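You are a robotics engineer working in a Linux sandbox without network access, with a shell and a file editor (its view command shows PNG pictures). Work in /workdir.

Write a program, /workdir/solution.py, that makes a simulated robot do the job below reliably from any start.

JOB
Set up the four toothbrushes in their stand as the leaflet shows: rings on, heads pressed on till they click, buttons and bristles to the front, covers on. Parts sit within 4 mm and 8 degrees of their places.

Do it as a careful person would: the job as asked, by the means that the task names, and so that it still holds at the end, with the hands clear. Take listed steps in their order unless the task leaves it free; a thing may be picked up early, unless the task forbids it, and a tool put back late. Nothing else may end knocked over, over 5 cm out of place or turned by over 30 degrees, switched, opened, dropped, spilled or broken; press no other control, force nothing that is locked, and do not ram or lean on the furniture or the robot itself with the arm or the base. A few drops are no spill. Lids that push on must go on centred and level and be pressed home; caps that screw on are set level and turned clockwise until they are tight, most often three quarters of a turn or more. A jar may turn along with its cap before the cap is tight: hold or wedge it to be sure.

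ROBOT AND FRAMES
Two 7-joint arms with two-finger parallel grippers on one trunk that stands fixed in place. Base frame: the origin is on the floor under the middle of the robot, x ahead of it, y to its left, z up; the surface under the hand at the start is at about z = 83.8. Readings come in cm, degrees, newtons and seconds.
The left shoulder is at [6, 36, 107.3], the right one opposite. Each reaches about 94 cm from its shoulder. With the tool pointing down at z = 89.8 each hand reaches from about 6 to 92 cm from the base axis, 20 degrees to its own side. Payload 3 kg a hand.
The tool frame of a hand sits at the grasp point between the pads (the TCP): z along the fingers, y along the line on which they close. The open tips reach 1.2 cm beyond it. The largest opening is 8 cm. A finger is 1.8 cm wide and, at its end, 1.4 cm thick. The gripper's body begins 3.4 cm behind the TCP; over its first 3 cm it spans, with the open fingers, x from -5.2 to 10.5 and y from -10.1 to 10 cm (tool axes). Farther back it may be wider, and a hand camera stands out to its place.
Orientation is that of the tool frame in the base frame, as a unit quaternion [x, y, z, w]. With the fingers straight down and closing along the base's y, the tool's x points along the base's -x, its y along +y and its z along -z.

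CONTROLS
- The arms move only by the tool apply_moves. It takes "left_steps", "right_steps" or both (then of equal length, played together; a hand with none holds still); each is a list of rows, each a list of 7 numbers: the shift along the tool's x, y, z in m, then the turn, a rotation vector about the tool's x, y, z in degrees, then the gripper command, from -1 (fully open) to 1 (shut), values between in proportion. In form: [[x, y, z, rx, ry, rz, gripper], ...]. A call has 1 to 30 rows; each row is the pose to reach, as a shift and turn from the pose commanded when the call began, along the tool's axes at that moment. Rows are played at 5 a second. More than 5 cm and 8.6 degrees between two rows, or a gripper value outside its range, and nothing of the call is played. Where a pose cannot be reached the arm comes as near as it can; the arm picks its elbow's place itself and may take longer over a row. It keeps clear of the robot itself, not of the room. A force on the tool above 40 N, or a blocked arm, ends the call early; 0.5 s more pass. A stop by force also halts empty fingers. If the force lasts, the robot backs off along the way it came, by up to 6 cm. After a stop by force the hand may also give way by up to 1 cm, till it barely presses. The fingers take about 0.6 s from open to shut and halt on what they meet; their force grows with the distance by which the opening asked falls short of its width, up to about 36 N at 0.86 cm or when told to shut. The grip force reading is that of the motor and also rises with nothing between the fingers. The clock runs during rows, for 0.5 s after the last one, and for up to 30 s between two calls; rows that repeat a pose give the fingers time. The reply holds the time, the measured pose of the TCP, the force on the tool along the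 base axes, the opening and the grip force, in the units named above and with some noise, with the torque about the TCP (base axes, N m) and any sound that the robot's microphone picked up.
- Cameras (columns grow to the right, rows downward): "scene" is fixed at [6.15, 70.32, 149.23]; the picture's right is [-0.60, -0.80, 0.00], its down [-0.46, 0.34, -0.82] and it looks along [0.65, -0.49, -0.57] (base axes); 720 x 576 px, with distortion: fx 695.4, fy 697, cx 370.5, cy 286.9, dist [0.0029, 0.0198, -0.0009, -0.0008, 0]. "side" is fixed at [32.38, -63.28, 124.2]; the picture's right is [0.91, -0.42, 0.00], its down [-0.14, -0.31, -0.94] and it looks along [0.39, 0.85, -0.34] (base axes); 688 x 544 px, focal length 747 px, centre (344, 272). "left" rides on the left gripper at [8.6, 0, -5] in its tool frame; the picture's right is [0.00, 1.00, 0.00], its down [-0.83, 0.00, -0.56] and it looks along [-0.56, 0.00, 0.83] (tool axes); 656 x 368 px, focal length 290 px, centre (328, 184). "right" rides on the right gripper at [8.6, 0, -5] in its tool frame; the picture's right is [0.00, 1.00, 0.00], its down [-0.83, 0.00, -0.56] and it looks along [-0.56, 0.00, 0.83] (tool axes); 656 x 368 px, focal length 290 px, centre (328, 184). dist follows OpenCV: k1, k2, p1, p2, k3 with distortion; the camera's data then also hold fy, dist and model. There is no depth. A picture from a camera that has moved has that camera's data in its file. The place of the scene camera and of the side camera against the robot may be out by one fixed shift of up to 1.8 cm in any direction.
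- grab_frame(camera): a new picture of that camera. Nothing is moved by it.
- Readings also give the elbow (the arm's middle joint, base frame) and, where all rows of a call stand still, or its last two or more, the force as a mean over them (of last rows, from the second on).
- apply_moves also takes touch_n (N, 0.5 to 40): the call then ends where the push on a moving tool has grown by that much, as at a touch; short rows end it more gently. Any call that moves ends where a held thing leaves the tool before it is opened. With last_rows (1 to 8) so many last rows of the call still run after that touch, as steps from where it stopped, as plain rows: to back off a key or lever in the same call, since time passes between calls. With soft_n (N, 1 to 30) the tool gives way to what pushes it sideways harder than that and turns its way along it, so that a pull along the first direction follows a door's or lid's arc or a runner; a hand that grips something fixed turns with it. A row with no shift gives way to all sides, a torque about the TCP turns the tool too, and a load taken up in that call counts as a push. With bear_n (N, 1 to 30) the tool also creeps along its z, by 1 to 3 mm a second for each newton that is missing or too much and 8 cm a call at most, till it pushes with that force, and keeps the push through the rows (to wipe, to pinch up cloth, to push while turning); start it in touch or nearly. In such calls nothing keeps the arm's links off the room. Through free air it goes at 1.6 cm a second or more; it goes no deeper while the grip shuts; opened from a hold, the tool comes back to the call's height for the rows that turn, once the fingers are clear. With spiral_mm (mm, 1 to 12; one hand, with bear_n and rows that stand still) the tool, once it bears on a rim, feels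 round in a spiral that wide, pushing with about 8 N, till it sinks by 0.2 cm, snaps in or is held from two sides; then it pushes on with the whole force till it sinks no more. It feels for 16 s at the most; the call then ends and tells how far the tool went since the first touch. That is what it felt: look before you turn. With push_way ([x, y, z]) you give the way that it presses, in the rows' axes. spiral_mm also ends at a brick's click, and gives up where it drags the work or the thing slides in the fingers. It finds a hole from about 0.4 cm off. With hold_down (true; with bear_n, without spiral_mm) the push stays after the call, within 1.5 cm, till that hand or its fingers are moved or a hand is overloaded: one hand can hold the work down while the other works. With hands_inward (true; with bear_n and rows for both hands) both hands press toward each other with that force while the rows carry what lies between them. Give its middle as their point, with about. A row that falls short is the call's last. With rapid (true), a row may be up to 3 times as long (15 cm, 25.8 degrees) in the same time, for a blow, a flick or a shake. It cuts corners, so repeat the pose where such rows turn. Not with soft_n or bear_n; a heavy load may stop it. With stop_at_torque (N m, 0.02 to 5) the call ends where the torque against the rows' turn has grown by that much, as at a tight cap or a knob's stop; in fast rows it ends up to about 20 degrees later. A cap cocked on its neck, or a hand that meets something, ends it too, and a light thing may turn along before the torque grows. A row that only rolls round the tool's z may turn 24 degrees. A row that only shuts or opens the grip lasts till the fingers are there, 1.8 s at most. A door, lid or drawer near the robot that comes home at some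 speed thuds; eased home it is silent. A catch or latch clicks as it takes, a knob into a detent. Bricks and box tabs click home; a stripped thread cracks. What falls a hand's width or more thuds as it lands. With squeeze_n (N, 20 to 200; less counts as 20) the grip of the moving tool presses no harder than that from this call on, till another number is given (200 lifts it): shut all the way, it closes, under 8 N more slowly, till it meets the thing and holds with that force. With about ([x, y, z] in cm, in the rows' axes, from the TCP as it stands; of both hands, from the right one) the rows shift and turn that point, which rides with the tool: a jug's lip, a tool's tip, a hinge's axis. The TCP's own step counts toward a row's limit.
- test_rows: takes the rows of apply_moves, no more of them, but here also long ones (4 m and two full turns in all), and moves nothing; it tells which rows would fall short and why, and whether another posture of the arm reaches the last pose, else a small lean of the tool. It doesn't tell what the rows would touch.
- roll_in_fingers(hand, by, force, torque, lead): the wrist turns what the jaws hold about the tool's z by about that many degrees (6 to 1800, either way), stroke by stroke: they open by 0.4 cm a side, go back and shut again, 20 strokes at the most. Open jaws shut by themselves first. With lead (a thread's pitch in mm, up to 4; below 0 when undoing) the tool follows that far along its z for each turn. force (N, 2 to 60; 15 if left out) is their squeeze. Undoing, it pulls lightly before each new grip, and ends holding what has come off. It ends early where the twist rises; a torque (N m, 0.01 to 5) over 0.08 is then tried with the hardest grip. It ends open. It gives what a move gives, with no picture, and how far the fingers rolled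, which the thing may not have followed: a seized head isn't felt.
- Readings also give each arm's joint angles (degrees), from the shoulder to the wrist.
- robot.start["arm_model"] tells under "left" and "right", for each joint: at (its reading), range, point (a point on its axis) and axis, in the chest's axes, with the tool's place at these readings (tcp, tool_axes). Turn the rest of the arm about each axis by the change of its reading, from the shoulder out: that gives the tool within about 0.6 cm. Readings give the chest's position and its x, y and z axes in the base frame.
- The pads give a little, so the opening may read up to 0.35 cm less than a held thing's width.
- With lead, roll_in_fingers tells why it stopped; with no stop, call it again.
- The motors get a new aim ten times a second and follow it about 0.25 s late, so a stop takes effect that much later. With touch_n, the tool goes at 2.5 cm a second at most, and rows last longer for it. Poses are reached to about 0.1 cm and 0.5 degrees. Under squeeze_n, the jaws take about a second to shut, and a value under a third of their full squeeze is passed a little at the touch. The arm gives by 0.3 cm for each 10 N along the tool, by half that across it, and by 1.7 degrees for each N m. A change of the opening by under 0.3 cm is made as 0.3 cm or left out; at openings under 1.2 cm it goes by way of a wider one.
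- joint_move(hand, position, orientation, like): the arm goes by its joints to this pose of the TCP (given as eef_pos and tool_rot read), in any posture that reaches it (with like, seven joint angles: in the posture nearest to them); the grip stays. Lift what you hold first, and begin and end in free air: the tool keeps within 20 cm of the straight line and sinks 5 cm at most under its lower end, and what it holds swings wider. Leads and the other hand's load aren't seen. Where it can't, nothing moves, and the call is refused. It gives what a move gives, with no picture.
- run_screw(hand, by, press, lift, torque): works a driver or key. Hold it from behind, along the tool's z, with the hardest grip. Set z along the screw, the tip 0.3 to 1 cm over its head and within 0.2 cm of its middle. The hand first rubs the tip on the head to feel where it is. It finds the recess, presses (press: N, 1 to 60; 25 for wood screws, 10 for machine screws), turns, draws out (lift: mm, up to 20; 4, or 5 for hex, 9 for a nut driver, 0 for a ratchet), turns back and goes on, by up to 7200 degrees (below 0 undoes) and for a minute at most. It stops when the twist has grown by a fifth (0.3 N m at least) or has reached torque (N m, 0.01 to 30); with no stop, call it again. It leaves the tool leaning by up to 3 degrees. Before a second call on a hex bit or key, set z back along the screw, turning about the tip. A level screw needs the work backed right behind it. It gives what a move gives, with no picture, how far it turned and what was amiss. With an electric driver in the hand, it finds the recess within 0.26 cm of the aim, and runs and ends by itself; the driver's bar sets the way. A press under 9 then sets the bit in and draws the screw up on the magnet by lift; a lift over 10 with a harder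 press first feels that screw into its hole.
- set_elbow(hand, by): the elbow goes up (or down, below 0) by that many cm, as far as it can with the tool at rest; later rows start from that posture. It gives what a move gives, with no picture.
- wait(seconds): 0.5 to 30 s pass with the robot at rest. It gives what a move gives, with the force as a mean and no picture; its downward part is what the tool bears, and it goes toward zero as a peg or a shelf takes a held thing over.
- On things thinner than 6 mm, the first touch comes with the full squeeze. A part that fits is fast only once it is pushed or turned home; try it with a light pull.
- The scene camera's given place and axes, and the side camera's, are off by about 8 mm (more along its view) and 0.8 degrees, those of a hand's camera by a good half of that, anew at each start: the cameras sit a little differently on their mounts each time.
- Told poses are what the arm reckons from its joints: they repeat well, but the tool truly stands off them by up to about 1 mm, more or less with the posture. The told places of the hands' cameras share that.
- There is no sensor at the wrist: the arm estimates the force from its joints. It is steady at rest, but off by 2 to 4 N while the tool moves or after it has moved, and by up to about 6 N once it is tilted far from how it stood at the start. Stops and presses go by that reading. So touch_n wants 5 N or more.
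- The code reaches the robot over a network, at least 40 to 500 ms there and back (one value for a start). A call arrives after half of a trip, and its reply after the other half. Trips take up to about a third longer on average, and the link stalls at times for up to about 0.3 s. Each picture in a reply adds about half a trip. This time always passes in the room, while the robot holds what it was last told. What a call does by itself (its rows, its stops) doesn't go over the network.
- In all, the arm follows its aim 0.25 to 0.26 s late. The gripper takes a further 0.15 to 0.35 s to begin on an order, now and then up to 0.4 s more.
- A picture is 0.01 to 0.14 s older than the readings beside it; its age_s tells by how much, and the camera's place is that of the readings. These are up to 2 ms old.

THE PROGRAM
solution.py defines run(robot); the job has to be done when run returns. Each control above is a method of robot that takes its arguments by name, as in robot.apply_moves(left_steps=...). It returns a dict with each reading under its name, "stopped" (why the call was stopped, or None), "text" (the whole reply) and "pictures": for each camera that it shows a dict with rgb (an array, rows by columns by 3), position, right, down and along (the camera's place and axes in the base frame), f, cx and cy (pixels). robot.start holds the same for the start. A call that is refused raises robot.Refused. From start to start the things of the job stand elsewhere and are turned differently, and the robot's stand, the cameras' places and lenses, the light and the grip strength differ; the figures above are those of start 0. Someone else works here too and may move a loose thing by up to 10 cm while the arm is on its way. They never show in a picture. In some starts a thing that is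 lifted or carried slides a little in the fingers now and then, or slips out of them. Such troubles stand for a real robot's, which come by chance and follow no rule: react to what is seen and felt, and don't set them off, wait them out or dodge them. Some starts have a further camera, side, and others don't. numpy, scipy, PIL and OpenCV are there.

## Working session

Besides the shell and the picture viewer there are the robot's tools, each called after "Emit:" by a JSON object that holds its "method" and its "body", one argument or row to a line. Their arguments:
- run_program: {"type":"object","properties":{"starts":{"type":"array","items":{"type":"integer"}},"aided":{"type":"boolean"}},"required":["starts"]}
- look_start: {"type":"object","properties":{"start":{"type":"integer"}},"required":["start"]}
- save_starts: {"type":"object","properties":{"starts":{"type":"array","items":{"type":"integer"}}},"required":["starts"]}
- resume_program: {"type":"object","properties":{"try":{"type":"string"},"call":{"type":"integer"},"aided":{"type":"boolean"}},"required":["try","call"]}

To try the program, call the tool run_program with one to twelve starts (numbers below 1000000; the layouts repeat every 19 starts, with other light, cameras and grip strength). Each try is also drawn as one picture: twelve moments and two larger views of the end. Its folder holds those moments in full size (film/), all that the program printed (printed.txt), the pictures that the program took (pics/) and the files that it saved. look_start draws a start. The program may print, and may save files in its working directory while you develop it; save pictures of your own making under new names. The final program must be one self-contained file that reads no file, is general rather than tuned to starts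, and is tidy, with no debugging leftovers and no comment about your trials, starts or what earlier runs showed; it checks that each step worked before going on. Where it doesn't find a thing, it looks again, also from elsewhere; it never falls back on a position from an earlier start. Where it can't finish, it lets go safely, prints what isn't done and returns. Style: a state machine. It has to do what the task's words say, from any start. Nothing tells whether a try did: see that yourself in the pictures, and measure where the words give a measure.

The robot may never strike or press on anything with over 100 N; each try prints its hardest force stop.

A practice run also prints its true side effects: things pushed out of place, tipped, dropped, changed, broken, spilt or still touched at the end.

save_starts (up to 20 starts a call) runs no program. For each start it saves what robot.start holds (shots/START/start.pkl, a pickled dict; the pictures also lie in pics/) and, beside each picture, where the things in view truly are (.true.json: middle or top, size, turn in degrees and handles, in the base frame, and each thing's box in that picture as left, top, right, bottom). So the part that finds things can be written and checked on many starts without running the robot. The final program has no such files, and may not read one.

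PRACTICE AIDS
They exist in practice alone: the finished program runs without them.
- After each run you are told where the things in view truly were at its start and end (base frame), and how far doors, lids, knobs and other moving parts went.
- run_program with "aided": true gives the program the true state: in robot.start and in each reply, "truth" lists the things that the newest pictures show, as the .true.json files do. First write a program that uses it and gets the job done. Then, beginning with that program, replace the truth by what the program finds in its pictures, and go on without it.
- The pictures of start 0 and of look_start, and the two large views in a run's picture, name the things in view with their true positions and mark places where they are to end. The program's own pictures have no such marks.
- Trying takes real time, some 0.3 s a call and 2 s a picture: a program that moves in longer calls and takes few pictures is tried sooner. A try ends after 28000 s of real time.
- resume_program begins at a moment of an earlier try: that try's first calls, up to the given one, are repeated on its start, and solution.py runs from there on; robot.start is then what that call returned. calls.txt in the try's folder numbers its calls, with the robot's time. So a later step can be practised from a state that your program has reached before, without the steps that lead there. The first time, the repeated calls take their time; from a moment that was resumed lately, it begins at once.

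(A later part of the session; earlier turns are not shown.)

```bash
cd /workdir && cat src/40_room.py | tail -n +331; cat dev/hook.py dev/drop2.py dev/drops.txt dev/lg.sh dev/build.py
```

```text
@dataclasses.dataclass
class Move:
    """Taking a part with one arm to the pose `target`: its seat at `slot`, or the counter if `relay`."""

    arm: Arm
    part: Thing
    grasp: np.ndarray
    target: np.ndarray
    way: tuple
    cost: float
    opening: float
    slot: int = 0
    relay: bool = False
    twists: int = 0
    oblique: float = 0.0  # how far they turn a fallen part as they close

    @property
    def grip(self):
        return GRIPS[self.part.kind]

    @property
    def step(self):
        return self.part.kind, self.slot

    def at_part(self, above):
        return raised(footing(self.part.kind, self.part.frame) @ self.grasp, above)

    def in_hand(self, frame):
        """The part's pose in the hand, once the fingers have closed on it at the pose `frame`."""
        return inverse(spun(footing(self.part.kind, frame) @ self.grasp, -self.oblique)) @ frame

    def at_target(self, above):
        """The tool's pose with the held part this far above its target."""
        return raised(self.target, above) @ inverse(self.arm.in_hand)

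    def over_target(self):
        return self.at_target(0.8 + self.grip.entry * (not self.relay))

    def before_target(self):
        """Where the held part doesn't hide its seat, and shows against something else."""
        tool = self.over_target()
        return shifted(tool, heading(bearing(tool[:3, 1]) + 90) * self.grip.aside * (not self.relay))


def strain(arm, tool, hover):
    """What it costs an arm to have its tool at a pose and above it; infinite if it can't."""
    low, high = Posture(arm.shoulder, tool), Posture(arm.shoulder, raised(tool, hover))
    if max(low.excess, high.excess, low.stretch + 0.6 - LONGEST_STRETCH, high.stretch + 0.2 - LONGEST_STRETCH,
           25 - low.bend, max(low.swivel, high.swivel) - 120) > 0:
        return np.inf
    return (3 * ramp(high.stretch, 64, LONGEST_STRETCH) ** 2 + 5 * ramp(high.lean, 3, -3)
            + abs(low.roll) / 200 + 2 * ramp(abs(low.roll - MIDDLE_ROLL), ROLL_PLAY - 20, ROLL_PLAY))


class Planner:
    """Finds the easiest way to get a part from one pose to another. It shuns ways that have failed."""

    def __init__(self, room, arms, failed):
        self.room = room
        self.arms = arms
        self.failed = failed
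        self.known = {}

    def options(self, grip, frame, arm, side, pitch):
        """(cost, spin, tool pose) of the ways in which an arm reaches a part at this pose with this grasp."""
        key = (grip, frame.tobytes(), arm.side, side, pitch)
            tools = [(spin, frame @ grip.grasp(side + spin, pitch)) for spin in grip.spins]
            self.known[key] = self.ranked(arm, grip, tools)

    @staticmethod
    def ranked(arm, grip, tools):
        options = [(strain(arm, tool, grip.hover), spin, tool) for spin, tool in tools]
        return sorted((option for option in options if option[0] < np.inf), key=lambda option: option[0])

    @staticmethod
    def first_clear(options, obstacles, arm, grip, gap):
        """Cost and spin of the cheapest option with room for the hand; little room adds to the cost."""
        best = (np.inf, None)
        for cost, spin, tool in options:
            if cost < best[0]:
                room = min(obstacles.from_arm(arm, raised(tool, rise), gap) for rise in (0, 1.2, 2.5, grip.hover))
                if room > 0.12:
                    best = min(best, (cost + 1.5 * ramp(room, 0.8, 0.0), spin))
        return best

    def direct(self, part, start, end, cramped=False):
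        """The easiest move from the pose `start` to the pose `end` with one grasp, or None.

        In a `cramped` place the fingers open less and the hand may lean further.
        """
        grip, obstacles, ways = GRIPS[part.kind], Obstacles(self.room, part), []
        opening = grip.release if cramped else grip.opening
        for arm, side, pitch in itertools.product(self.arms, grip.sides, PITCHES + STEEP_PITCHES * cramped):
            taking = self.options(grip, start, arm, side, pitch)
            putting = self.options(grip, end, arm, side, pitch) if taking else []
            if putting:
                way = (str(part), arm.side, side, pitch)
                cost = abs(pitch) / 20 + (pitch < 0) / 2 + 2 * (pitch > 30) + 3 * ramp(abs(wrap(side - 180)), 0, 60)
                cost += 3 * self.failed.count(way)
                ways.append((cost + taking[0][0] + putting[0][0], cost, arm, way, taking, putting))
        best = None
        for least, cost, arm, way, taking, putting in sorted(ways, key=lambda each: each[0]):
            if best and least >= best.cost:
                break
            key = (part, start.tobytes(), way, opening)
                self.known[key] = self.first_clear(taking, obstacles, arm, grip, opening)
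            take_cost, take_spin = self.known[key]
            put_cost, put_spin = self.first_clear(putting if take_cost < np.inf else [], obstacles, arm, grip, grip.release)
            cost += take_cost + put_cost
            if cost < (best.cost if best else np.inf):
                grasp = grip.grasp(way[2] + take_spin, way[3])
                best = Move(arm, part, grasp, spun(end, put_spin - take_spin), way, cost, opening)
        return best

    def free_spots(self, part, near, count=16):
        """(cost, point) of places with room round them: near a point, but not near the counter's edge."""
        ground, obstacles, spots = self.room.ground, Obstacles(self.room, part), []
        cells = level_grid(1.0).reshape(-1, 2)
        points = np.column_stack([cells, ground.level(cells)])
        flat = ground.level(cells[:, None] + circle(2.2, count=8)[:, :2]) == points[:, 2:]
        usable = flat.all(1) & ((ground.bare[cell_of(cells)] > 2) | (points[:, 2] > ground.height))
        usable &= (KDTree(obstacles.points[:, :2]).query(cells)[0] > 3.2) & (obstacles.from_walls(points) > 5)
        risks = 4 * ramp(cells[:, 0] - ground.edge, part.shape.corners[:, 2].max() + 3, 2)
        for index in sorted(np.flatnonzero(usable), key=lambda index: risks[index] + norm(points[index] - near) / 5):
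            if len(spots) < count and all(norm(points[index] - spot) > 3.5 for _, spot in spots):
                spots.append((risks[index], points[index]))
        return spots

    def middle(self, point):
        """The place on the counter half way from a point to where both arms reach well."""
        ahead = np.mean([arm.shoulder for arm in self.arms], axis=0) + [60, 0, 0]
        return np.append((point + ahead)[:2] / 2, self.room.ground.height)

    def by_relay(self, part, seat, cramped=False):
        """A move that stands the part where a second one can take it to its seat, or None."""
        best, yaws = None, (180,) if part.kind == "ring" else range(90, 271, 30)
        for risk, point in self.free_spots(part, self.middle(seat[:3, 3])):
            for yaw in yaws:
                spot = upright(point, yaw)
                first = self.direct(part, part.frame, spot, cramped)
                second = first and self.direct(part, spot, seat)
                if second and (best is None or first.cost + second.cost + risk < best.cost):
                    best = dataclasses.replace(first, cost=first.cost + second.cost + risk, relay=True)
            if best and best.cost < 9:
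                break
        return best

    def fallen_grasps(self, part, frame, waist, sides, pitches):
        """Moves, so far without a target, that take a part which lies at this pose; the cheapest first."""
        grip, obstacles, base = GRIPS[part.kind], Obstacles(self.room, part), footing(part.kind, frame)
        point, moves = apply(frame, (0, 0, waist)), []
        short = min(self.room.ground.level(point, 2.5), point[2] - 0.5) + FINGER_TIP + 0.42 - point[2]
        for arm, side, pitch in itertools.product(self.arms, sides, pitches):
            oblique = wrap(side, 90 if part.kind == "cover" else 180)
            slant = math.radians(abs(oblique))
            opening = (grip.girth + 1.1) / math.cos(slant) + 1.8 * math.tan(slant)
            depth = max(0.95 * (part.kind == "cover"), short / math.cos(math.radians(pitch)))
            grasp = tool_pose(apply(inverse(base), point), side + 180 * (pitch < 0), pitch) @ pose((0, 0, -depth))
            points = apply(inverse(base @ grasp) @ frame, part.shape.cloud)
            fits = opening < 8 and min(piece.distance(points).min() for piece in HAND_BODY) > 0.2
            options = self.ranked(arm, grip, [(0, base @ grasp)] if fits else [])
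            cost, way = self.first_clear(options, obstacles, arm, grip, opening)[0], (str(part), arm.side, side, pitch)
            if cost < np.inf:
                cost += abs(oblique) / 10 + 3 * self.failed.count(way)
                moves.append(Move(arm, part, grasp, None, way, cost, opening, relay=True, oblique=oblique))
        return sorted(moves, key=lambda move: move.cost)

    def stand_up(self, part, frame, slants=(0,)):
        """A move that tips a part up from this pose onto a free spot, or None. One that is upside down takes two."""
        grip, obstacles, best = GRIPS[part.kind], Obstacles(self.room, part), None
        sides = [spin + slant for spin in (grip.spins if frame[2, 2] < -0.75 else (0,)) for slant in slants]
        moves = self.fallen_grasps(part, frame, grip.waists[0], sides, TIPPING_PITCHES)
        spots = self.free_spots(part, frame[:3, 3]) if moves else []
        for move, swing in itertools.product(moves, grip.swings):
            in_hand, pitch = move.in_hand(frame), move.way[3]
            tipped = tool_pose((0, 0, 0), 0, pitch - np.sign(pitch) * swing) @ in_hand
            tipped = levelled(tipped) if swing == 90 else tipped
            tipped[:3, 3] -= [*apply(tipped, part.shape.middle)[:2], apply(tipped, part.shape.corners)[:, 2].min()]
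            for risk, point in spots:
                least = move.cost + risk + norm(point - frame[:3, 3]) / 10 + (90 - swing) / 10
                if best is None or least < best.cost:
                    tools = [(yaw, upright(point, yaw) @ tipped @ inverse(in_hand)) for yaw in range(0, 360, 20)]
                    more, yaw = self.first_clear(self.ranked(move.arm, grip, tools), obstacles, move.arm, grip,
                                                 grip.opening)
                    if least + more < (best.cost if best else np.inf):
                        best = dataclasses.replace(move, target=upright(point, yaw) @ tipped, cost=least + more)
        return best

    def shift(self, part):
        """A move that takes a fallen part, as it lies, to where it can be tipped up even if it rolls. Or None."""
        grip, obstacles, ground = GRIPS[part.kind], Obstacles(self.room, part), self.room.ground
        grasps = (self.fallen_grasps(part, part.frame, waist, range(0, 360, 15), SHIFTING_PITCHES)
                  for waist in grip.waists)
        moves = next(filter(None, grasps), [])
        lying, best = inverse(footing(part.kind, part.frame)) @ part.frame, (0, None)
        for (_, point), yaw in itertools.product(self.free_spots(part, self.middle(part.place)), range(0, 360, 30)):
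            target = upright(point, yaw) @ lying
            corners = apply(target, part.shape.corners)
            target[2, 3] -= ground.under(corners, 0)
            if (np.ptp(ground.level(corners, 1.0)) > 0 or corners[:, 0].min() < ground.edge + 3
                    or obstacles.from_load(part.shape, raised(target, 2)) < 1):
                continue
            for move in moves[:12]:
                options = self.ranked(move.arm, grip, [(0, target @ inverse(move.in_hand(part.frame)))])
                if self.first_clear(options, obstacles, move.arm, grip, grip.opening)[0] < np.inf:
                    rolled = (shifted(target, by * grip.girth * heading(yaw + 90)) for by in (0, -0.5, 0.5))
                    chances = len(list(itertools.takewhile(lambda frame: self.stand_up(part, frame), rolled)))
                    best = max(best, (chances, dataclasses.replace(move, target=target)), key=lambda each: each[0])
                    break
            if best[0] == 3:
                break
        return best[1]

    def next_move(self, kind, slots):
        """Shares the loose parts out among the slots and gives the hardest of the moves, or None."""
        parts, moves = self.room.loose(kind), {}
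        costs = np.full((len(parts), len(slots)), 1000.0)
        for (row, part), (column, slot) in itertools.product(enumerate(parts), enumerate(slots)):
            if part.colour == self.room.colours[kind][slot]:
                move = None if fallen(part.frame) else self.direct(part, part.frame, self.room.seat(kind, slot))
                costs[row, column] = move.cost if move else 2 * RELAY_COST
                moves[row, column] = move
        pairs = [pair for pair in zip(*linear_sum_assignment(costs)) if pair in moves]
        for row, column in sorted(pairs, key=lambda pair: -costs[pair]):
            part, seat = parts[row], self.room.seat(kind, slots[column])
            if fallen(part.frame):
                move = self.stand_up(part, part.frame, SLANTS) or self.shift(part)
            else:
                move = moves[row, column] or self.by_relay(part, seat) or self.by_relay(part, seat, cramped=True)
            if move:
                return dataclasses.replace(move, slot=slots[column])
        return None

    def onward(self, move, to_seat):
        """How a move goes on with the part as it is held now: to its seat or to the counter. Or None."""
        arm, grip, obstacles = move.arm, move.grip, Obstacles(self.room)
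        spots = self.free_spots(move.part, (arm.tool @ arm.in_hand)[:3, 3])
        ends = itertools.chain([(self.room.seat(*move.step), grip.spins, False)] * to_seat,
                               ((pose(point), range(0, 360, 15), True) for _, point in spots))
        for end, spins, relay in ends:
            options = self.ranked(arm, grip, [(spin, spun(end, spin) @ inverse(arm.in_hand)) for spin in spins])
            spin = self.first_clear(options, obstacles, arm, grip, grip.release)[1]
            if spin is not None:
                return dataclasses.replace(move, target=spun(end, spin), relay=relay)
        return None
# ---- dev hook
import pickle as _pk, time as _time, copy as _copy
np.set_printoptions(precision=2, suppress=True, linewidth=200)
_LOG = []; _T = {"truth": [], "job": None, "state": ""}; _F = open("dev.txt", "w")
def _say(*a):
    print(*a, file=_F, flush=True)
def lean_of(frame): return math.degrees(math.acos(np.clip(frame[2, 2], -1.0, 1.0)))
def _tframe(t): return upright([t['centre'][0], t['centre'][1], t['foot_top_z'][0]], t['yaw'] - 90)
def _true(kind, frame, colour=None):
    c = [t for t in _T["truth"] if kind in t['name'] and (kind not in ("handle", "ring") or colour in t['name'])]
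    c = [t for t in c if norm(_tframe(t)[:3, 3] - frame[:3, 3]) < 4 or kind in ("handle", "ring", "stand")]
    return min(c, key=lambda t: norm(_tframe(t)[:3, 3] - frame[:3, 3])) if c else None
def _err(thing, frame, shape=None):
    t = _true(thing.kind, frame, thing.colour)
    if not t: return ""
    mid = apply(frame, [0, 0, thing.shape.middle[2]])
    return f"err {mid - t['centre']} {wrap(yaw_of(frame) - t['yaw'] + 90, {'cover': 90, 'ring': 1e-3}.get(thing.kind, 360)):.0f} lean {lean_of(frame):.1f}/{t['tilt']}"
def _snapshot(job):
    r = job.room
    return dict(things=[(t.kind, t.colour, None if t.frame is None else t.frame.copy(), t.slot) for t in r.things()], counter=r.ground.height,
                loads={a.side: (a.load.kind, a.load.colour, a.in_hand.copy()) for a in job.arms if a.load})
def _look(self):
    reply = self.robot.grab_frame(camera=self.side); _T["truth"] = reply.get("truth", [])
    pic = reply["pictures"][self.side]
    _LOG.append(dict(picture=pic, side=self.side, tool=self.tool, gap=self.gap, state=_T["state"], truth=_T["truth"], time=self.readings["time"], **_snapshot(_T["job"])))
    return View(pic, self.camera, self.tool, self.gap, self.held_body())
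Arm.look = _look
_play = Arm.play
def _play2(self, poses, **o):
    try:
        return _play(self, poses, **o)
    finally:
        r = self.readings; e = apart(self.tool, poses[-1])
        for k in [k for k in r if "out of reach" in k or "clear" in k]:
            _say("      REACH", k[:5], r.pop(k), r[self.side + "_joint angles"], r[self.side + "_elbow"])
        if o or r["stopped"] or r["heard"] or e[0] > 0.5 and len(poses) != 29:
            _say(f"      play t={r['time']} {o} n={len(poses)} at {self.tool[:3,3]} left {self.tool[:3,3]-poses[-1][:3,3]} F {np.array(r[self.side + '_ft_force'])} gap {self.gap} heard '{r['heard']}' {(r['stopped'] or '').replace('stopped in ', '').replace('the force on the tool changed by as much as was asked', 'TOUCH').split(';')[0][:90]}")
Arm.play = _play2
def _wrap(name, show):
    f = globals()[name]
    def g(*a, **k):
        r = f(*a, **k); _say(f"    {name} #{len(_LOG)-1}", show(r, *a)); return r
    globals()[name] = g
_untwist = Arm.untwist
def _untwist2(self, goal):
    _say("    UNTWIST", self.side, self.tool[:3, 3], self.readings[self.side + "_joint angles"]); _untwist(self, goal); _say("      ->", self.tool[:3, 3], self.readings[self.side + "_joint angles"])
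Arm.untwist = _untwist2
_wrap("sight_loose", lambda r, room, part, view: f"{part} " + ("None" if r is None else f"d {r[:3,3]-part.frame[:3,3]} {wrap(yaw_of(r)-yaw_of(part.frame)):.0f} {_err(part, r)}"))
_wrap("sight_fitted", lambda r, room, th, *a: f"{th} s {r.support:.2f}/{r.count} own {r.support_of(th.colour):.2f} b {r.support_of('button'):.2f} d {r.frame[:3,3]-th.frame[:3,3]} {wrap(yaw_of(r.frame)-yaw_of(th.frame)):.0f} {_err(th, r.frame)}")
_wrap("sight_held", lambda r, room, arm, *a: f"{arm.load} s {r.support:.2f}/{r.count} d {r.frame[:3,3]-arm.held_body()[1][:3,3]} {turn_vector(r.frame@inverse(arm.held_body()[1]))} {_err(arm.load, r.frame)}")
_wrap("take_stock", lambda r, room, *a: f"missing {r} " + " ".join(f"{t.kind[:2]}{t.frame[:3,3].round(1)}{yaw_of(footing(t.kind, t.frame))%360:.0f}{'F' * int(fallen(t.frame))}{'?' * t.in_doubt}" for t in room.things() if t.slot is None and (fallen(t.frame) or t.in_doubt or len(_LOG) < 30 or t.kind == room.open_steps()[0][0]))
    + " TRUE " + " ".join({f"{t['name'].split()[-1]}{np.round(t['centre'], 1)}/{t['tilt']}" for l in _LOG[-12:] for t in l["truth"] if t['tilt'] > 8}))
_wrap("sight_cover", lambda r, room, th, views: f"{len(views)} views {r[:3,3]} axis {r[:3,2]} {_err(th, r)}")
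_CP = {}
def _checkpoint(job):
    r = job.room
    _CP[_T["calls"]] = dict(time=job.arms[0].readings["time"], snap=_snapshot(job), ground=dict(vars(r.ground)), backdrop=r.backdrop, colours=r.colours,
        posts=[(s.corners[:, :2].max().round(3), s.corners[:, 2].max().round(3), f) for s, f in r.posts], cams={a.side: (a.camera.error, a.camera.gain) for a in job.arms},
        readings={k: v for k, v in job.arms[0].readings.items() if k not in ("pictures", "truth")}, grips={a.side: a.grip for a in job.arms})
    _pk.dump(_CP, open("cp.pkl", "wb"))
def _restore(job):
    import glob
    name, call = open("/workdir/dev/resume.txt").read().split(); _T["calls"] = int(call)
    c = _pk.load(open(f"/workdir/runs/{name}/cp.pkl", "rb"))[int(call)]; r = job.room
    r.backdrop, r.colours = c["backdrop"], c["colours"]; vars(r.ground).update(c["ground"])
    r.posts = [(post_shape(float(a), float(b)), f) for a, b, f in c["posts"]]
    for k, col, f, s in c["snap"]["things"]:
        if k == "stand": r.stand = Thing(k, col, f)
        else: r.parts.append(Thing(k, col, f, s))
    for a in job.arms:
        a.camera.error, a.camera.gain = c["cams"][a.side]; a.calibrated = True; a.grip = c["grips"][a.side]
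class _Robot:
    def __init__(self, robot):
        self._r = robot; self.Refused = robot.Refused; self.start = robot.start
        if robot.start.get("time", 1) > 0:
            name, call = open("/workdir/dev/resume.txt").read().split()
            self.start = _pk.load(open(f"/workdir/runs/{name}/cp.pkl", "rb"))[int(call)]["readings"]
    def __getattr__(self, name):
        def f(**k):
            _T["calls"] += 1
            return getattr(self._r, name)(**k)
        return f
_T["calls"] = 0
_survey = Job.survey
def _survey2(self):
    if self.room.stand is None and self.robot.start["time"] > 0 and not _LOG:
        _restore(self); self.surveyed = True; self.inspected = False; return self.choose
    return _survey(self)
Job.survey = _survey2
def _state(name):
    f = getattr(Job, name)
    def g(self):
        _T["job"] = self; _T["state"] = name; m = self.move
        if name == "choose" and self.surveyed: _checkpoint(self)
        if name == "approach":
            side = bearing(m.grasp[:3, 1]) - 90
            _say(f"== call {_T['calls']} t={m.arm.readings['time']:.0f} cpu={_time.process_time():.0f} {m.part} at {m.part.frame[:3,3]} -> {m.slot} {m.target[:3,3] if m.relay else ''} {m.arm.side} side {wrap(m.way[2]-180):.0f} pitch {m.way[3]} {f'FALLEN obl {m.oblique} to lean {lean_of(m.target):.0f} ' * int(fallen(m.part.frame))}cost {m.cost:.1f}")
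        elif name not in ("choose", "grasp", "carry", "align", "let_go", "verify", "insert", "press") and not name.startswith("fit_"): _say("  " + name)
        try:
            return f(self)
        except Exception as e:
            _say("  !!", name, repr(e)); raise
    setattr(Job, name, g)
for _n in [n for n in vars(Job) if n in ("survey", "choose", "approach", "grasp", "carry", "align", "put_down", "let_go", "verify", "inspect", "recover", "regain", "twist", "leave_load", "insert", "press", "examine") or n.startswith("fit_")]: _state(_n)
_run = run
def run(robot):
    try:
        _run(_Robot(robot))
    finally:
        j = _T["job"]
        _pk.dump(dict(log=_LOG, cams={a.side: (a.camera.error, a.camera.gain) for a in j.arms}, bare=j.room.ground.points, ground=dict(vars(j.room.ground)), backdrop=j.room.backdrop), open("log.pkl", "wb"))
        _say(f"end t={j.arms[0].readings['time']:.0f} cpu={_time.process_time():.0f} pics={len(_LOG)} setbacks={j.setbacks}")

MOST_SETBACKS = 8
# dev: open the fingers in mid-carry on purpose, to practise the recovery
_PLAN = eval(open("/workdir/dev/drops.txt").read()); _SEEN = collections.Counter()
_carry = Job.carry
def _carry3(self):
    m, arm = self.move, self.move.arm
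    if not fallen(m.part.frame) and not getattr(m.part, "counted", 0):
        m.part.counted = 1; _SEEN[m.part.kind] += 1
        share = _PLAN.get((m.part.kind, _SEEN[m.part.kind]))
        if share:
            path = Route(self.room, arm, m.before_target()).find()
            poses = paced([arm.tool, *path], 1.1 if m.part.kind == "handle" else 1.8); n = int(share * len(poses))
            while n > 24:
                arm.play(poses[:20]); poses, n = poses[20:], n - 20
            rows = arm.rows(poses[:n + 4])
            for r in rows[arm.side + "_steps"][max(0, n - 2):]: r[6] = 1 - (arm.gap + 1.0) / 4
            _say("    DROP", m.part, "from", (poses[n] @ arm.in_hand)[:3, 3])
            arm.readings.update(self.robot.apply_moves(**rows), heard=""); arm.load = None; arm.shut()
            raise Setback(f"the {m.part} was dropped on purpose")
    return _carry(self)
Job.carry = _carry3
MOST_SETBACKS = 16
{("ring",1):0.99,("head",2):0.99,("cover",1):0.99,("ring",3):0.5,("head",4):0.45}
#!/bin/bash
# lg.sh RUN [from to]: short log
grep -v "TOUCH\|touch_n': 6} n=1\|^  recover\|^  survey\|^  inspect" /workdir/runs/$1*/dev.txt | sed 's/ \+/ /g; s/cpu=[0-9]* //; s/take_stock \(#[0-9]*\) missing \(\[[^]]*\]\) st.*he\[[^F]*TRUE/stock \1 \2 .. TRUE/' | cut -c1-${W:-210} | sed -n "${2:-1},${3:-999}p"
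import glob,sys
src=''.join(open(f).read() for f in sorted(glob.glob('/workdir/src/*.py')))
open('/workdir/dev/sol.py','w').write(src)
if len(sys.argv)>1:
    open('/workdir/solution.py','w').write(src+''.join('\n\n'+open(f).read() for f in sys.argv[1:] if f!='final'))
```

```bash
cd /workdir && cp dev/fallback_030.py solution.py && cp -r src dev/src_ctx10a && W=260 dev/lg.sh 031_start41 48 100; cat dev/at2.py; cat dev/fp.py
```

```text
== call 189 t=509 red ring at [65.79 19.13 83.88] -> 1 left side 0 pitch 10 cost 1.8
 sight_loose #55 red ring d [-0.06 0.01 -0.01] -0 err [-0.17 -0.06 0.03] 0 lean 0.1/0
 sight_held #56 red ring s 0.96/93 d [-0.02 -0.09 -0.02] [-0.54 0.21 0. ] err [-0.15 -0.2 0.05] 0 lean 0.5/0
 sight_fitted #56 black handle s 0.87/191 own 0.83 b 0.96 d [-0.04 -0.19 -0.05] 1 err [-0.08 -0.19 0. ] -1 lean 0.1/0
 sight_fitted #57 red ring s 0.90/71 own 0.90 b 0.00 d [ 0.07 0.05 -0.02] 0 err [-0.02 -0.13 -0.06] -0 lean 0.1/0
== call 205 t=549 yellow ring at [63.78 45.65 84.64] -> 0 left side 0 pitch 0 cost 1.4
 sight_loose #58 yellow ring d [-0.02 -0. 0. ] -0 err [-0.04 -0.16 -0. ] -0 lean 0.2/0
 sight_held #59 yellow ring s 0.84/97 d [ 0.01 -0.07 0.04] [-0.02 0.4 -0. ] err [-0.07 -0.16 0. ] 0 lean 0.4/0
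 sight_fitted #59 teal handle s 0.90/168 own 0.91 b 1.00 d [-0. -0.1 -0.05] 0 err [-0. -0.11 0. ] -0 lean 0.1/0
 sight_fitted #60 yellow ring s 0.92/69 own 0.92 b 0.00 d [ 0.02 -0.01 -0.01] 0 err [-0.09 -0.13 -0.05] 0 lean 0.0/0
== call 220 t=582 head at [ 73.43 -21.78 84.56] -> 1 right side 22 pitch 25 cost 5.7
 sight_loose #61 head d [ 0.06 -0.04 -0. ] 6 err [ 0.08 -0.12 -0.04] -1 lean 0.2/0
 sight_held #62 head s 0.74/136 d [-0.04 -0.03 0.04] [-0.43 0.34 0. ] err [ 0.07 0. -0.01] 1 lean 0.4/0
 sight_fitted #62 black handle s 0.84/157 own 0.76 b 1.00 d [ 0.1 0.17 -0.04] -0 err [-0.01 -0.01 0.01] -1 lean 0.2/0
 play t=627.0 {'touch_n': 30} n=17 at [ 73.33 14.36 102.09] left [0.06 0.08 1.85] F [ 0.3 -3.2 23.4] gap 0.69 heard 'snap' 
 play t=628.0 {} n=2 at [ 73.3 14.32 102.09] left [-0.03 -0.04 -1.7 ] F [ 1. -1. 3.2] gap 0.69 heard '' 
 sight_fitted #63 head s 0.90/166 own 0.81 b 0.00 d [ 0.09 0.07 -0.04] 2 err [ 0.16 0.06 -0.05] 2 lean 0.3/0
== call 238 t=631 head at [ 74.11 -15.21 84.58] -> 3 right side -22 pitch 10 cost 3.8
 sight_loose #64 head d [ 0.07 0.02 -0.02] -5 err [ 0.08 0.12 -0.04] 1 lean 0.0/0
 DROP head from [ 71.34 4.4 100.4 ]
 take_stock #76 missing [] he[ 72.6 -28.3 84.6]174 he[74.8 -8.7 84.6]175 he[ 89.6 -49.9 83.8]31 TRUE head[ 64.2 -43.6 107.1]/12 head[ 60.5 -53.3 109.4]/14 head[ 66. -1.8 107.1]/15 head[ 65.4 -17.8 107.4]/22 head[ 63.2 -33.7 107.2]/12 head[ 68.6 -22.8 107.2]/12
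 play t=743.0 {} n=9 at [ 60.84 14.01 109.86] left [-0.03 -0. 0.06] F [ 0.8 -2.4 -1.2] gap 7.99 heard 'thud' 
 sight_fitted #77 stand s 0.76/201 own 0.72 b 0.00 d [ 0.1 0.06 -0.04] -0 err [-0.04 -0.05 -0.04] 0 lean 0.0/0
 sight_fitted #77 purple handle s 0.95/93 own 0.93 b 1.00 d [0.02 0.04 0.01] 1 err [0.06 0.01 0.06] 1 lean 0.2/0
 sight_fitted #77 pink handle s 0.95/102 own 0.91 b 1.00 d [ 0.12 0.08 -0.02] 0 err [-0.02 0.03 0.03] 0 lean 0.2/0
 sight_fitted #77 black handle s 0.92/72 own 0.88 b 1.00 d [ 0.07 0.05 -0. ] -0 err [0.04 0.04 0.05] -1 lean 0.0/0
 sight_fitted #77 teal handle s 0.95/101 own 0.93 b 1.00 d [ 0.05 0.15 -0.02] -2 err [0.04 0.02 0.03] -2 lean 0.1/0
 sight_fitted #77 orange ring s 0.97/47 own 0.97 b 0.00 d [-0.07 0.1 -0.04] 0 err [-0.26 0.14 0.17] 0 lean 0.1/0
 sight_fitted #77 green ring s 1.00/35 own 1.00 b 0.00 d [0.05 0.14 0. ] 0 err [-0. -0. -0.04] -0 lean 0.1/0
 sight_fitted #77 red ring s 0.83/24 own 0.83 b 0.00 d [ 0. -0. -0.01] -0 err [ 0.04 -0.06 -0.05] 0 lean 0.0/0
 sight_fitted #77 yellow ring s 0.97/33 own 0.97 b 0.00 d [ 0.07 0.12 -0. ] -0 err [-0. -0.01 -0.04] 0 lean 0.1/0
 sight_fitted #77 head s 0.89/92 own 0.96 b 0.00 d [-0.06 -0.02 -0. ] -1 err [ 0.16 0.03 -0.01] 1 lean 0.2/0
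== call 277 t=743 head at [74.81 -8.67 84.64] -> 2 right side 22 pitch 25 cost 2.8
 sight_loose #78 head d [ 0.03 -0.01 -0.01] 0 err [0.04 0.03 0.03] 2 lean 0.1/0
 sight_held #79 head s 0.77/136 d [-0.01 -0.02 -0.07] [-0.09 0.17 -0. ] err [ 0.09 -0.03 -0.04] 1 lean 0.3/0
 sight_fitted #79 pink handle s 0.87/155 own 0.91 b 0.96 d [ 0.11 0.15 -0.02] 0 err [-0.03 0.07 0.03] 0 lean 0.2/0
 play t=777.6 {'touch_n': 30} n=20 at [ 72.24 9.43 102.18] left [-0.01 0.07 1.78] F [-2.2 -2.6 23.8] gap 0.66 heard 'snap' 
 play t=778.6 {} n=2 at [ 72.26 9.42 102.19] left [ 0.02 -0.01 -1.62] F [-0.9 -1.1 2.2] gap 0.66 heard '' 
 sight_fitted #80 head s 0.93/162 own 0.96 b 0.00 d [ 0.08 0.02 -0.05] 1 err [ 0.15 -0.02 -0.05] 2 lean 0.2/0
== call 293 t=782 head at [ 72.65 -28.32 84.59] -> 3 right side 22 pitch 20 cost 2.9
 sight_loose #81 head d [ 0.09 0.01 -0.01] 0 
 DROP head from [ 70.04 -10.9 85.15]
 take_stock #93 missing ['head'] he[58.8 7. 84.7]199F TRUE head[62.3 8.2 84.5]/95
 take_stock #105 missing ['head'] he[58.8 6.9 84.8]200F TRUE head[62.3 8.2 84.5]/95
 sight_fitted #106 stand s 0.73/199 own 0.70 b 0.00 d [ 0.08 0.08 -0.04] 0 err [-0.06 -0.04 -0.04] 0 lean 0.0/0
 sight_fitted #106 purple handle s 0.92/92 own 0.94 b 1.00 d [-0.03 0.04 0.01] 1 err [0.04 0.03 0.06] 1 lean 0.1/0
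 sight_fitted #106 pink handle s 0.95/74 own 0.92 b 1.00 d [ 0.05 -0.04 0.03] -0 err [0.01 0.05 0.08] 0 lean 0.2/0
 sight_fitted #106 black handle s 0.92/72 own 0.88 b 1.00 d [ 0.06 0.05 -0. ] -1 err [0.01 0.05 0.05] -1 lean 0.0/0
 sight_fitted #106 teal handle s 0.96/101 own 0.93 b 1.00 d [ 0.09 0.15 -0.03] -2 err [0.02 0.04 0.02] -2 lean 0.2/0
 sight_fitted #106 orange ring s 1.00/47 own 1.00 b 0.00 d [-0.1 0.1 -0.04] 0 err [-0.27 0.14 0.17] 0 lean 0.1/0
 sight_fitted #106 green ring s 0.96/24 own 0.96 b 0.00 d [-0.01 0.01 -0. ] -0 err [ 0.02 -0.02 -0.04] 0 lean 0.0/0
 sight_fitted #106 red ring s 0.96/23 own 0.96 b 0.00 d [-0.01 -0.08 0.04] 0 err [ 0. -0.12 -0. ] -0 lean 0.1/0
 sight_fitted #106 yellow ring s 0.97/33 own 0.97 b 0.00 d [0.1 0.11 0.01] 0 err [-0.02 0. -0.03] -0 lean 0.2/0
"""balanced crops round points: at2.py RUN:first:last:x:y:z ..."""
import sys; sys.path.insert(0,'/workdir/dev')
from rv import *
rows=[]
for spec in sys.argv[1:]:
    run,a,b,*p=spec.split(':'); D=load(run); p=np.array(list(map(float,p))); ims=[]
    for v in views_of(p,[plain(D,i) for i in range(int(a),int(b)+1)]):
        c,d=v.project(p); h=int(290*6/d)
        im=cv2.getRectSubPix((np.clip(v.rgb,0,1)*255).astype(np.uint8),(2*h,2*h),tuple(map(float,c))); ims.append(cv2.resize(im,(240,240),interpolation=cv2.INTER_CUBIC))
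    rows.append(np.hstack(ims+[np.zeros((240,240,3),np.uint8)]*(4-len(ims))))
save(np.vstack(rows))
"""plan for the fallen/stray parts of logged surveys: fp.py RUN:idx ..."""
import sys; sys.path.insert(0,'/workdir/dev')
from t5 import *
import copy,os
for spec in sys.argv[1:]:
    run,i0=spec.split(':'); i0=int(i0); f=f'/tmp/room_{run}_{i0}.pkl'
    if os.path.exists(f) and not os.environ.get('NEW'):
        R=Room(); st=pickle.load(open(f,'rb')); vars(R.ground).update(st['g']); R.backdrop=st['b']; R.posts=[(post_shape(a,b),fr) for a,b,fr in st['posts']]
        for k,c,fr,s in st['t']:
            if k=='stand': R.stand=Thing(k,c,fr)
            else: R.parts.append(Thing(k,c,fr,s))
    else:
        D=load(run); R=mkroom(D); R2,a,v=state(D,i0); R2.posts=R.posts; R=R2; R.ground=copy.copy(R.ground); print('missing',take_stock(R,[plain(D,i) for i in range(i0,i0+12)]))
        pickle.dump(dict(g=vars(R.ground),b=R.backdrop,t=[(t.kind,t.colour,t.frame,t.slot) for t in R.things()],posts=[(float(s.corners[:,:2].max().round(3)),float(s.corners[:,2].max().round(3)),fr) for s,fr in R.posts]),open(f,'wb'))
    A=[FA('left'),FA('right')]
    for p in [p for p in R.parts if p.slot is None and (fallen(p.frame) or os.environ.get('KIND')==p.kind)]:
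        t0=time.process_time(); P=Planner(R,A,[]); loc=inverse(R.stand.frame)@p.frame
        if fallen(p.frame):
            m=P.stand_up(p,p.frame,SLANTS); how='up'
            if not m: m=P.shift(p); how='shift'
            n=0
        else:
            sl=[s for s in SLOTS if R.colours[p.kind][s]==p.colour and not R.fitted(p.kind,s)][0]; m=P.direct(p,p.frame,R.seat(p.kind,sl)); how='direct'; n=0
            if not m: m=P.by_relay(p,R.seat(p.kind,sl)) or P.by_relay(p,R.seat(p.kind,sl),True); how='relay'
        print(spec,p,'at',p.frame[:3,3].round(1),'stand frame',loc[:3,3].round(1),loc[:3,2].round(2),'->',(how,m.way,round(m.cost,1)) if m else 'NONE','grasps',n,'cpu%.0f'%(time.process_time()-t0),flush=True)
```

```bash
cd /workdir && W=260 dev/lg.sh 031_start38 100 170
```

```text
 sight_fitted #120 red ring s 0.91/22 own 0.91 b 0.00 d [ 0.05 -0.14 -0.04] 0 err [-0.23 -0.04 -0.02] 0 lean 0.0/0
 sight_fitted #120 green ring s 0.97/32 own 0.97 b 0.00 d [ 0.11 0.03 -0. ] 0 err [ 0.02 -0.02 -0.04] 0 lean 0.1/0
 sight_fitted #120 orange ring s 0.80/34 own 0.80 b 0.00 d [-0.11 -0.05 -0.03] -0 err [-0. 0.02 -0.07] -0 lean 0.0/0
 sight_fitted #120 yellow ring s 0.96/26 own 0.96 b 0.00 d [ 0.05 -0.02 -0. ] 0 err [-0.06 0.03 -0.04] 0 lean 0.2/0
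 sight_fitted #120 head s 0.90/92 own 1.00 b 0.00 d [ 0.08 0.05 -0.03] -0 err [ 0.1 -0.07 -0.04] 0 lean 0.1/0
 sight_fitted #120 head s 0.84/116 own 0.90 b 0.00 d [-0.24 -0.06 -0.01] -0 
== call 396 t=1065 head at [63.12 32.09 84.77] -> 0 [74.89 -8.25 85.5 ] left side -45 pitch 0 FALLEN obl -45.0 to lean 94 cost 5.8
 sight_loose #121 head d [ 0.32 -0.05 -0.34] 15 err [ 0.14 0.04 -0.37] 153 lean 94.7/95
 play t=1113.5 {'touch_n': 9} n=3 at [67.53 33.88 85.92] left [-0.04 0.09 0.74] F [-2. 0.9 -0.5] gap 5.79 heard '' row 1 (left hand): the force on the tool passed its limit at 40 N (the readings are from a
 !! grasp Setback('the fingers met something on their way down to the head')
 take_stock #133 missing [] he[76.6 11. 84.6]261F he[63.1 32.1 84.7]204F TRUE head[66.6 33.4 84.5]/95 head[77.1 14.6 84.6]/91
 UNTWIST right [ 65.98 1.95 111.65] [164.1, -41.0, -109.2, 84.1, -51.2, 74.1, 58.1]
 -> [ 56.01 -25.01 114.86] [18.0, -1.2, -6.4, 106.6, 2.1, 86.4, 11.1]
 sight_fitted #134 stand s 0.75/155 own 0.75 b 0.00 d [ 0.09 0.05 -0.03] -0 err [ 0.04 0.08 -0.03] 0 lean 0.0/0
 sight_fitted #134 black handle s 0.88/57 own 0.91 b 0.75 d [ 0.05 -0.06 -0.03] -6 err [-0.09 0.02 0.02] -5 lean 0.1/0
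 sight_fitted #134 teal handle s 0.82/57 own 0.86 b 0.50 d [ 0.1 -0.07 -0.02] -0 err [-0.02 -0.01 0.03] -1 lean 0.0/0
 sight_fitted #134 pink handle s 0.86/91 own 0.91 b 0.67 d [ 0.01 0.06 -0.01] -3 err [-0.05 0.03 0.04] -4 lean 0.1/0
 sight_fitted #134 purple handle s 0.78/73 own 0.82 b 0.65 d [-0.08 -0.09 -0.03] 1 err [-0.02 -0.02 0.02] -1 lean 0.2/0
 sight_fitted #134 red ring s 0.86/22 own 0.86 b 0.00 d [ 0.04 -0.13 -0.03] 0 err [-0.24 -0.03 -0.01] -0 lean 0.0/0
 sight_fitted #134 green ring s 0.97/32 own 0.97 b 0.00 d [0.12 0.03 0.01] -0 err [ 0.04 -0.02 -0.03] 0 lean 0.1/0
 sight_fitted #134 orange ring s 0.80/38 own 0.80 b 0.00 d [-0.13 -0.04 -0.03] -0 err [ 0.01 0.02 -0.07] -0 lean 0.0/0
 sight_fitted #134 yellow ring s 0.88/26 own 0.88 b 0.00 d [ 0.06 -0.02 -0. ] 0 err [-0.05 0.04 -0.04] -0 lean 0.1/0
 sight_fitted #134 head s 0.83/92 own 1.00 b 0.00 d [ 0.08 0.05 -0.02] 0 err [ 0.1 -0.06 -0.03] 1 lean 0.1/0
 sight_fitted #134 head s 0.87/116 own 1.00 b 0.00 d [-0.25 -0.04 -0.01] 0 
 !! choose Setback('no head that is still needed was found within reach')
 take_stock #146 missing [] he[76.6 11. 84.6]261F he[63.1 32.1 84.8]204F TRUE head[66.6 33.4 84.5]/95 head[77.1 14.6 84.6]/91
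 sight_fitted #147 stand s 0.81/155 own 0.81 b 0.00 d [ 0.09 0.05 -0. ] -0 err [ 0.04 0.1 -0. ] -0 lean 0.0/0
 sight_fitted #147 black handle s 0.88/58 own 0.93 b 0.69 d [ 0.11 -0.03 -0.03] -6 err [-0.02 0.04 0.02] -5 lean 0.3/0
 sight_fitted #147 teal handle s 0.83/59 own 0.78 b 0.58 d [ 0.13 -0.05 -0.02] -0 err [0.02 0.01 0.03] -1 lean 0.1/0
 sight_fitted #147 pink handle s 0.86/91 own 0.87 b 0.67 d [ 0.03 0.05 -0. ] -3 err [-0.04 0.04 0.05] -5 lean 0.2/0
 sight_fitted #147 purple handle s 0.86/74 own 0.86 b 0.88 d [-0.05 -0.12 -0.02] 2 err [-0.02 -0.01 0.03] -1 lean 0.2/0
 sight_fitted #147 red ring s 0.86/22 own 0.86 b 0.00 d [ 0.07 -0.14 -0.03] 0 err [-0.2 -0.03 -0.01] -0 lean 0.0/0
 sight_fitted #147 green ring s 0.97/33 own 0.97 b 0.00 d [0.13 0.02 0. ] 0 err [ 0.04 -0.02 -0.04] 0 lean 0.1/0
 sight_fitted #147 orange ring s 0.83/34 own 0.83 b 0.00 d [-0.09 -0.06 -0.04] -0 err [ 0.01 0.03 -0.08] -0 lean 0.0/0
 sight_fitted #147 yellow ring s 0.96/26 own 0.96 b 0.00 d [ 0.09 -0.01 0.01] 0 err [-0. 0.05 -0.03] -0 lean 0.2/0
 sight_fitted #147 head s 0.87/92 own 1.00 b 0.00 d [ 0.03 0.03 -0.01] -1 err [ 0.06 -0.08 -0.02] -1 lean 0.1/0
 sight_fitted #147 head s 0.83/117 own 0.94 b 0.00 d [-0.25 -0.07 0. ] 0 
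 !! choose Setback('no head that is still needed was found within reach')
 take_stock #159 missing [] he[76.5 11. 84.8]261F he[63.1 32.1 84.7]203F TRUE head[66.6 33.4 84.5]/95 head[77.1 14.6 84.6]/91
 sight_fitted #160 stand s 0.79/155 own 0.79 b 0.00 d [ 0.08 0.04 -0.02] -0 err [ 0.03 0.09 -0.02] 0 lean 0.0/0
 sight_fitted #160 black handle s 0.88/57 own 0.93 b 0.67 d [ 0.1 -0.04 -0.03] -4 err [-0.05 0.03 0.02] -4 lean 0.2/0
 sight_fitted #160 teal handle s 0.81/59 own 0.83 b 0.42 d [ 0.1 -0.05 -0.03] -0 err [-0.02 -0.01 0.02] -1 lean 0.0/0
 sight_fitted #160 pink handle s 0.90/91 own 0.94 b 0.73 d [ 0.01 0.05 -0.01] -3 err [-0.07 0.03 0.04] -5 lean 0.2/0
 sight_fitted #160 purple handle s 0.84/75 own 0.84 b 0.83 d [-0.07 -0.11 -0.03] 1 err [-0.04 -0.01 0.02] -1 lean 0.2/0
 sight_fitted #160 red ring s 0.86/22 own 0.86 b 0.00 d [ 0.04 -0.14 -0.04] 0 err [-0.24 -0.04 -0.02] 0 lean 0.0/0
 sight_fitted #160 green ring s 1.00/31 own 1.00 b 0.00 d [ 0.09 0.03 -0.01] 0 err [-0.01 -0.01 -0.05] -0 lean 0.1/0
 sight_fitted #160 orange ring s 0.87/35 own 0.87 b 0.00 d [-0.11 -0.05 -0.04] -0 err [-0.01 0.02 -0.08] 0 lean 0.0/0
 sight_fitted #160 yellow ring s 0.96/26 own 0.96 b 0.00 d [ 0.06 -0.03 -0. ] 0 err [-0.05 0.03 -0.04] -0 lean 0.2/0
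 sight_fitted #160 head s 0.87/92 own 1.00 b 0.00 d [ 0.08 0.04 -0.04] -1 err [ 0.09 -0.07 -0.04] -1 lean 0.1/0
 sight_fitted #160 head s 0.84/118 own 0.97 b 0.00 d [-0.23 -0.06 -0.03] 1 
== call 501 t=1399 cover at [66.26 1.19 84.61] -> 1 left side 0 pitch -10 cost 1.4
 sight_loose #161 cover d [ 0.03 0.02 -0.01] 1 err [-0.11 0.11 0.05] 0 lean 0.3/0
 DROP cover from [ 69.33 23.67 105.55]
 UNTWIST left [ 65.93 7.97 111.69] [90.6, 32.4, -77.1, 100.3, 30.9, 59.1, 7.0]
 -> [ 56. 30.01 114.85] [17.0, -2.9, -10.5, 108.4, 0.9, 86.0, 6.5]
 take_stock #173 missing [] co[62.1 34.7 83.8]94? he[76.6 11. 84.7]262F he[63.1 32.1 84.8]204F TRUE head[66.6 33.4 84.5]/95 cover[62.2 34.6 84.9]/90 head[77.1 14.6 84.6]/91
 sight_fitted #174 stand s 0.64/167 own 0.66 b 0.00 d [-0.02 0.1 0. ] 1 err [-0.07 0.15 0. ] 1 lean 0.0/0
 sight_fitted #174 black handle s 0.88/58 own 0.89 b 0.83 d [ 0.22 -0.11 -0.01] -4 err [-0.05 0.05 0.04] -3 lean 0.2/0
 sight_fitted #174 teal handle s 0.79/58 own 0.78 b 0.42 d [ 0.26 -0.19 0. ] -0 err [-0.04 -0.01 0.05] -0 lean 0.1/0
 sight_fitted #174 pink handle s 0.88/90 own 0.96 b 0.60 d [0.07 0.01 0.01] -5 err [-0.07 0.02 0.06] -6 lean 0.2/0
 sight_fitted #174 purple handle s 0.87/75 own 0.83 b 1.00 d [-0.03 -0.11 -0.02] 0 err [-0. -0.01 0.03] -1 lean 0.2/0
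 sight_fitted #174 red ring s 0.91/22 own 0.91 b 0.00 d [ 0.13 -0.22 -0.03] -0 err [-0.18 -0.03 -0.01] -0 lean 0.0/0
 sight_fitted #174 green ring s 0.97/33 own 0.97 b 0.00 d [0.21 0.05 0.01] 0 err [-0.05 0.05 -0.03] 0 lean 0.1/0
 sight_fitted #174 orange ring s 0.70/34 own 0.70 b 0.00 d [-0.09 -0.06 -0.03] -0 err [ 0.01 0.02 -0.07] -0 lean 0.0/0
 sight_fitted #174 yellow ring s 0.88/29 own 0.88 b 0.00 d [ 0.22 -0.15 0.02] -0 err [-0.07 0.02 -0.02] 0 lean 0.1/0
 sight_fitted #174 head s 0.89/92 own 1.00 b 0.00 d [ 0.17 -0.06 0. ] -1 err [ 0.05 -0.08 -0. ] -0 lean 0.2/0
 sight_fitted #174 head s 0.80/118 own 0.94 b 0.00 d [-0.23 -0.07 0. ] 0 
 examine
 sight_cover #177 3 views [62.07 35.86 84.9 ] axis [ 0.06 -1. -0.03] err [-0.06 0.02 -0.03] -12 lean 91.5/90
== call 558 t=1556 cover at [ 64.97 -13.73 84.58] -> 3 right side 0 pitch 20 cost 1.5
 sight_loose #178 cover d [ 0.04 -0.02 -0.02] -0 err [-0.09 0.05 0.01] 1 lean 0.1/0
```

```bash
cd /workdir && cat dev/rv.py | head -60; grep -n -A14 "DROP head from \[ 71" runs/031_start41/dev.txt | cut -c1-220; ls runs/031_start41
```

```text
import sys; sys.path.insert(0,'/workdir/dev')
from util import *
class FA: pass
def load(run):
    D=pickle.load(open(glob.glob(f'/workdir/runs/{run}*/log.pkl')[0],'rb')); cams={}
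    for s,(e,g) in D['cams'].items(): cams[s]=Camera(); cams[s].error=e; cams[s].gain=g
    D['cam']=cams; return D
def plain(D,i):
    l=D['log'][i]; return View(l['picture'],D['cam'][l['side']],l['tool'],l['gap'])
def surveys(D):
    out=[]; last=None
    for i,l in enumerate(D['log']):
        if l['state']=='survey':
            if last!=i-1: out.append([])
            out[-1].append(i); last=i
    return out
def ground(D):
    if 'G' not in D:
        G=D['G']=Ground(); G.add_points(D['bare']); S=surveys(D)
        if 'ground' in D: vars(G).update(D['ground'])
        elif S: G.map_out([plain(D,i) for i in S[0]])
        else: G.off_tray=G.off_tray+50
    return D['G']
def state(D,i):
    l=D['log'][i]; R=Room(); R.ground=ground(D); R.backdrop=D['backdrop']
    for k,c,f,s in l['things']:
        t=Thing(k,c,f,s)
        if k=='stand': R.stand=t
        else: R.parts.append(t)
    a=Arm.__new__(Arm); a.side=l['side']; a.sign=1 if a.side=='left' else -1; a.shoulder=np.array([6,36*a.sign,107.3]); a.camera=D['cam'][a.side]
    a.readings={a.side+'_eef_pos':l['tool'][:3,3],a.side+'_tool_rot':Rotation.from_matrix(l['tool'][:3,:3]).as_quat(),a.side+'_finger_gap':l['gap']}; a.load=None; a.grip=1-l['gap']/4
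    if a.side in l['loads']:
        k,c,ih=l['loads'][a.side]; a.load=Thing(k,c,None); a.in_hand=ih
    v=View(l['picture'],a.camera,l['tool'],l['gap'],a.held_body())
    return R,a,v
def full(v,items,others=(),scale=2):
    im=cv2.resize(v.raw,None,fx=scale,fy=scale,interpolation=cv2.INTER_CUBIC)
    for shape,frame in items:
        pts,px,nr,inner,outer=outline(v,shape,frame,[o for o in others if o[1] is not frame])
        if len(px):
            o,w=edge_candidates(v,px,nr,inner,outer,2); ok=((np.abs(o)<1)&(w>.15)).any(1)
            for p,k in zip((px+.5)*scale-.5,ok): cv2.circle(im,tuple(np.round(p).astype(int)),1,(0,255,0) if k else (255,0,0),-1)
    return im
def save(im,name='/tmp/v.png'): cv2.imwrite(name,im[:,:,::-1])
if __name__=='__main__':
    D=load(sys.argv[1]); ims=[]
    for i in map(int,sys.argv[2:]):
        R,a,v=state(D,i); B=R.bodies()+([a.held_body()] if a.load else []); v.load=None
        ims.append(full(v,B,B,2 if len(sys.argv)==3 else 1))
    while len(ims)>1 and len(ims)%2: ims.append(ims[0]*0)
    save(ims[0] if len(ims)==1 else np.vstack([np.hstack(ims[i:i+2]) for i in range(0,len(ims),2)]))
93:    DROP head from [ 71.34   4.4  100.4 ]
94-  recover
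95-  survey
96-    take_stock #76 missing [] he[ 72.6 -28.3  84.6]174 he[74.8 -8.7 84.6]175 he[ 89.6 -49.9  83.8]31 TRUE head[ 64.2 -43.6 107.1]/12 head[ 60.5 -53.3 109.4]/14 head[ 66.   -1.8 107.1]/15 head[ 65.4 -17.8 107.4]/22 hea
97-  inspect
98-      play t=743.0 {} n=9 at [ 60.84  14.01 109.86] left [-0.03 -0.    0.06] F [ 0.8 -2.4 -1.2] gap 7.99 heard 'thud' 
99-    sight_fitted #77 stand s 0.76/201 own 0.72 b 0.00 d [ 0.1   0.06 -0.04] -0 err [-0.04 -0.05 -0.04] 0 lean 0.0/0
100-    sight_fitted #77 purple handle s 0.95/93 own 0.93 b 1.00 d [0.02 0.04 0.01] 1 err [0.06 0.01 0.06] 1 lean 0.2/0
101-    sight_fitted #77 pink handle s 0.95/102 own 0.91 b 1.00 d [ 0.12  0.08 -0.02] 0 err [-0.02  0.03  0.03] 0 lean 0.2/0
102-    sight_fitted #77 black handle s 0.92/72 own 0.88 b 1.00 d [ 0.07  0.05 -0.  ] -0 err [0.04 0.04 0.05] -1 lean 0.0/0
103-    sight_fitted #77 teal handle s 0.95/101 own 0.93 b 1.00 d [ 0.05  0.15 -0.02] -2 err [0.04 0.02 0.03] -2 lean 0.1/0
104-    sight_fitted #77 orange ring s 0.97/47 own 0.97 b 0.00 d [-0.07  0.1  -0.04] 0 err [-0.26  0.14  0.17] 0 lean 0.1/0
105-    sight_fitted #77 green ring s 1.00/35 own 1.00 b 0.00 d [0.05 0.14 0.  ] 0 err [-0.   -0.   -0.04] -0 lean 0.1/0
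106-    sight_fitted #77 red ring s 0.83/24 own 0.83 b 0.00 d [ 0.   -0.   -0.01] -0 err [ 0.04 -0.06 -0.05] 0 lean 0.0/0
107-    sight_fitted #77 yellow ring s 0.97/33 own 0.97 b 0.00 d [ 0.07  0.12 -0.  ] -0 err [-0.   -0.01 -0.04] 0 lean 0.1/0
calls.txt
cp.pkl
dev.txt
film
film.png
log.pkl
pics
printed.txt
solution.py
```

```bash
cd /workdir && export OMP_NUM_THREADS=1 && python3 dev/rv.py 031_start41 71 73 75 77
```

```text
(no output)
```

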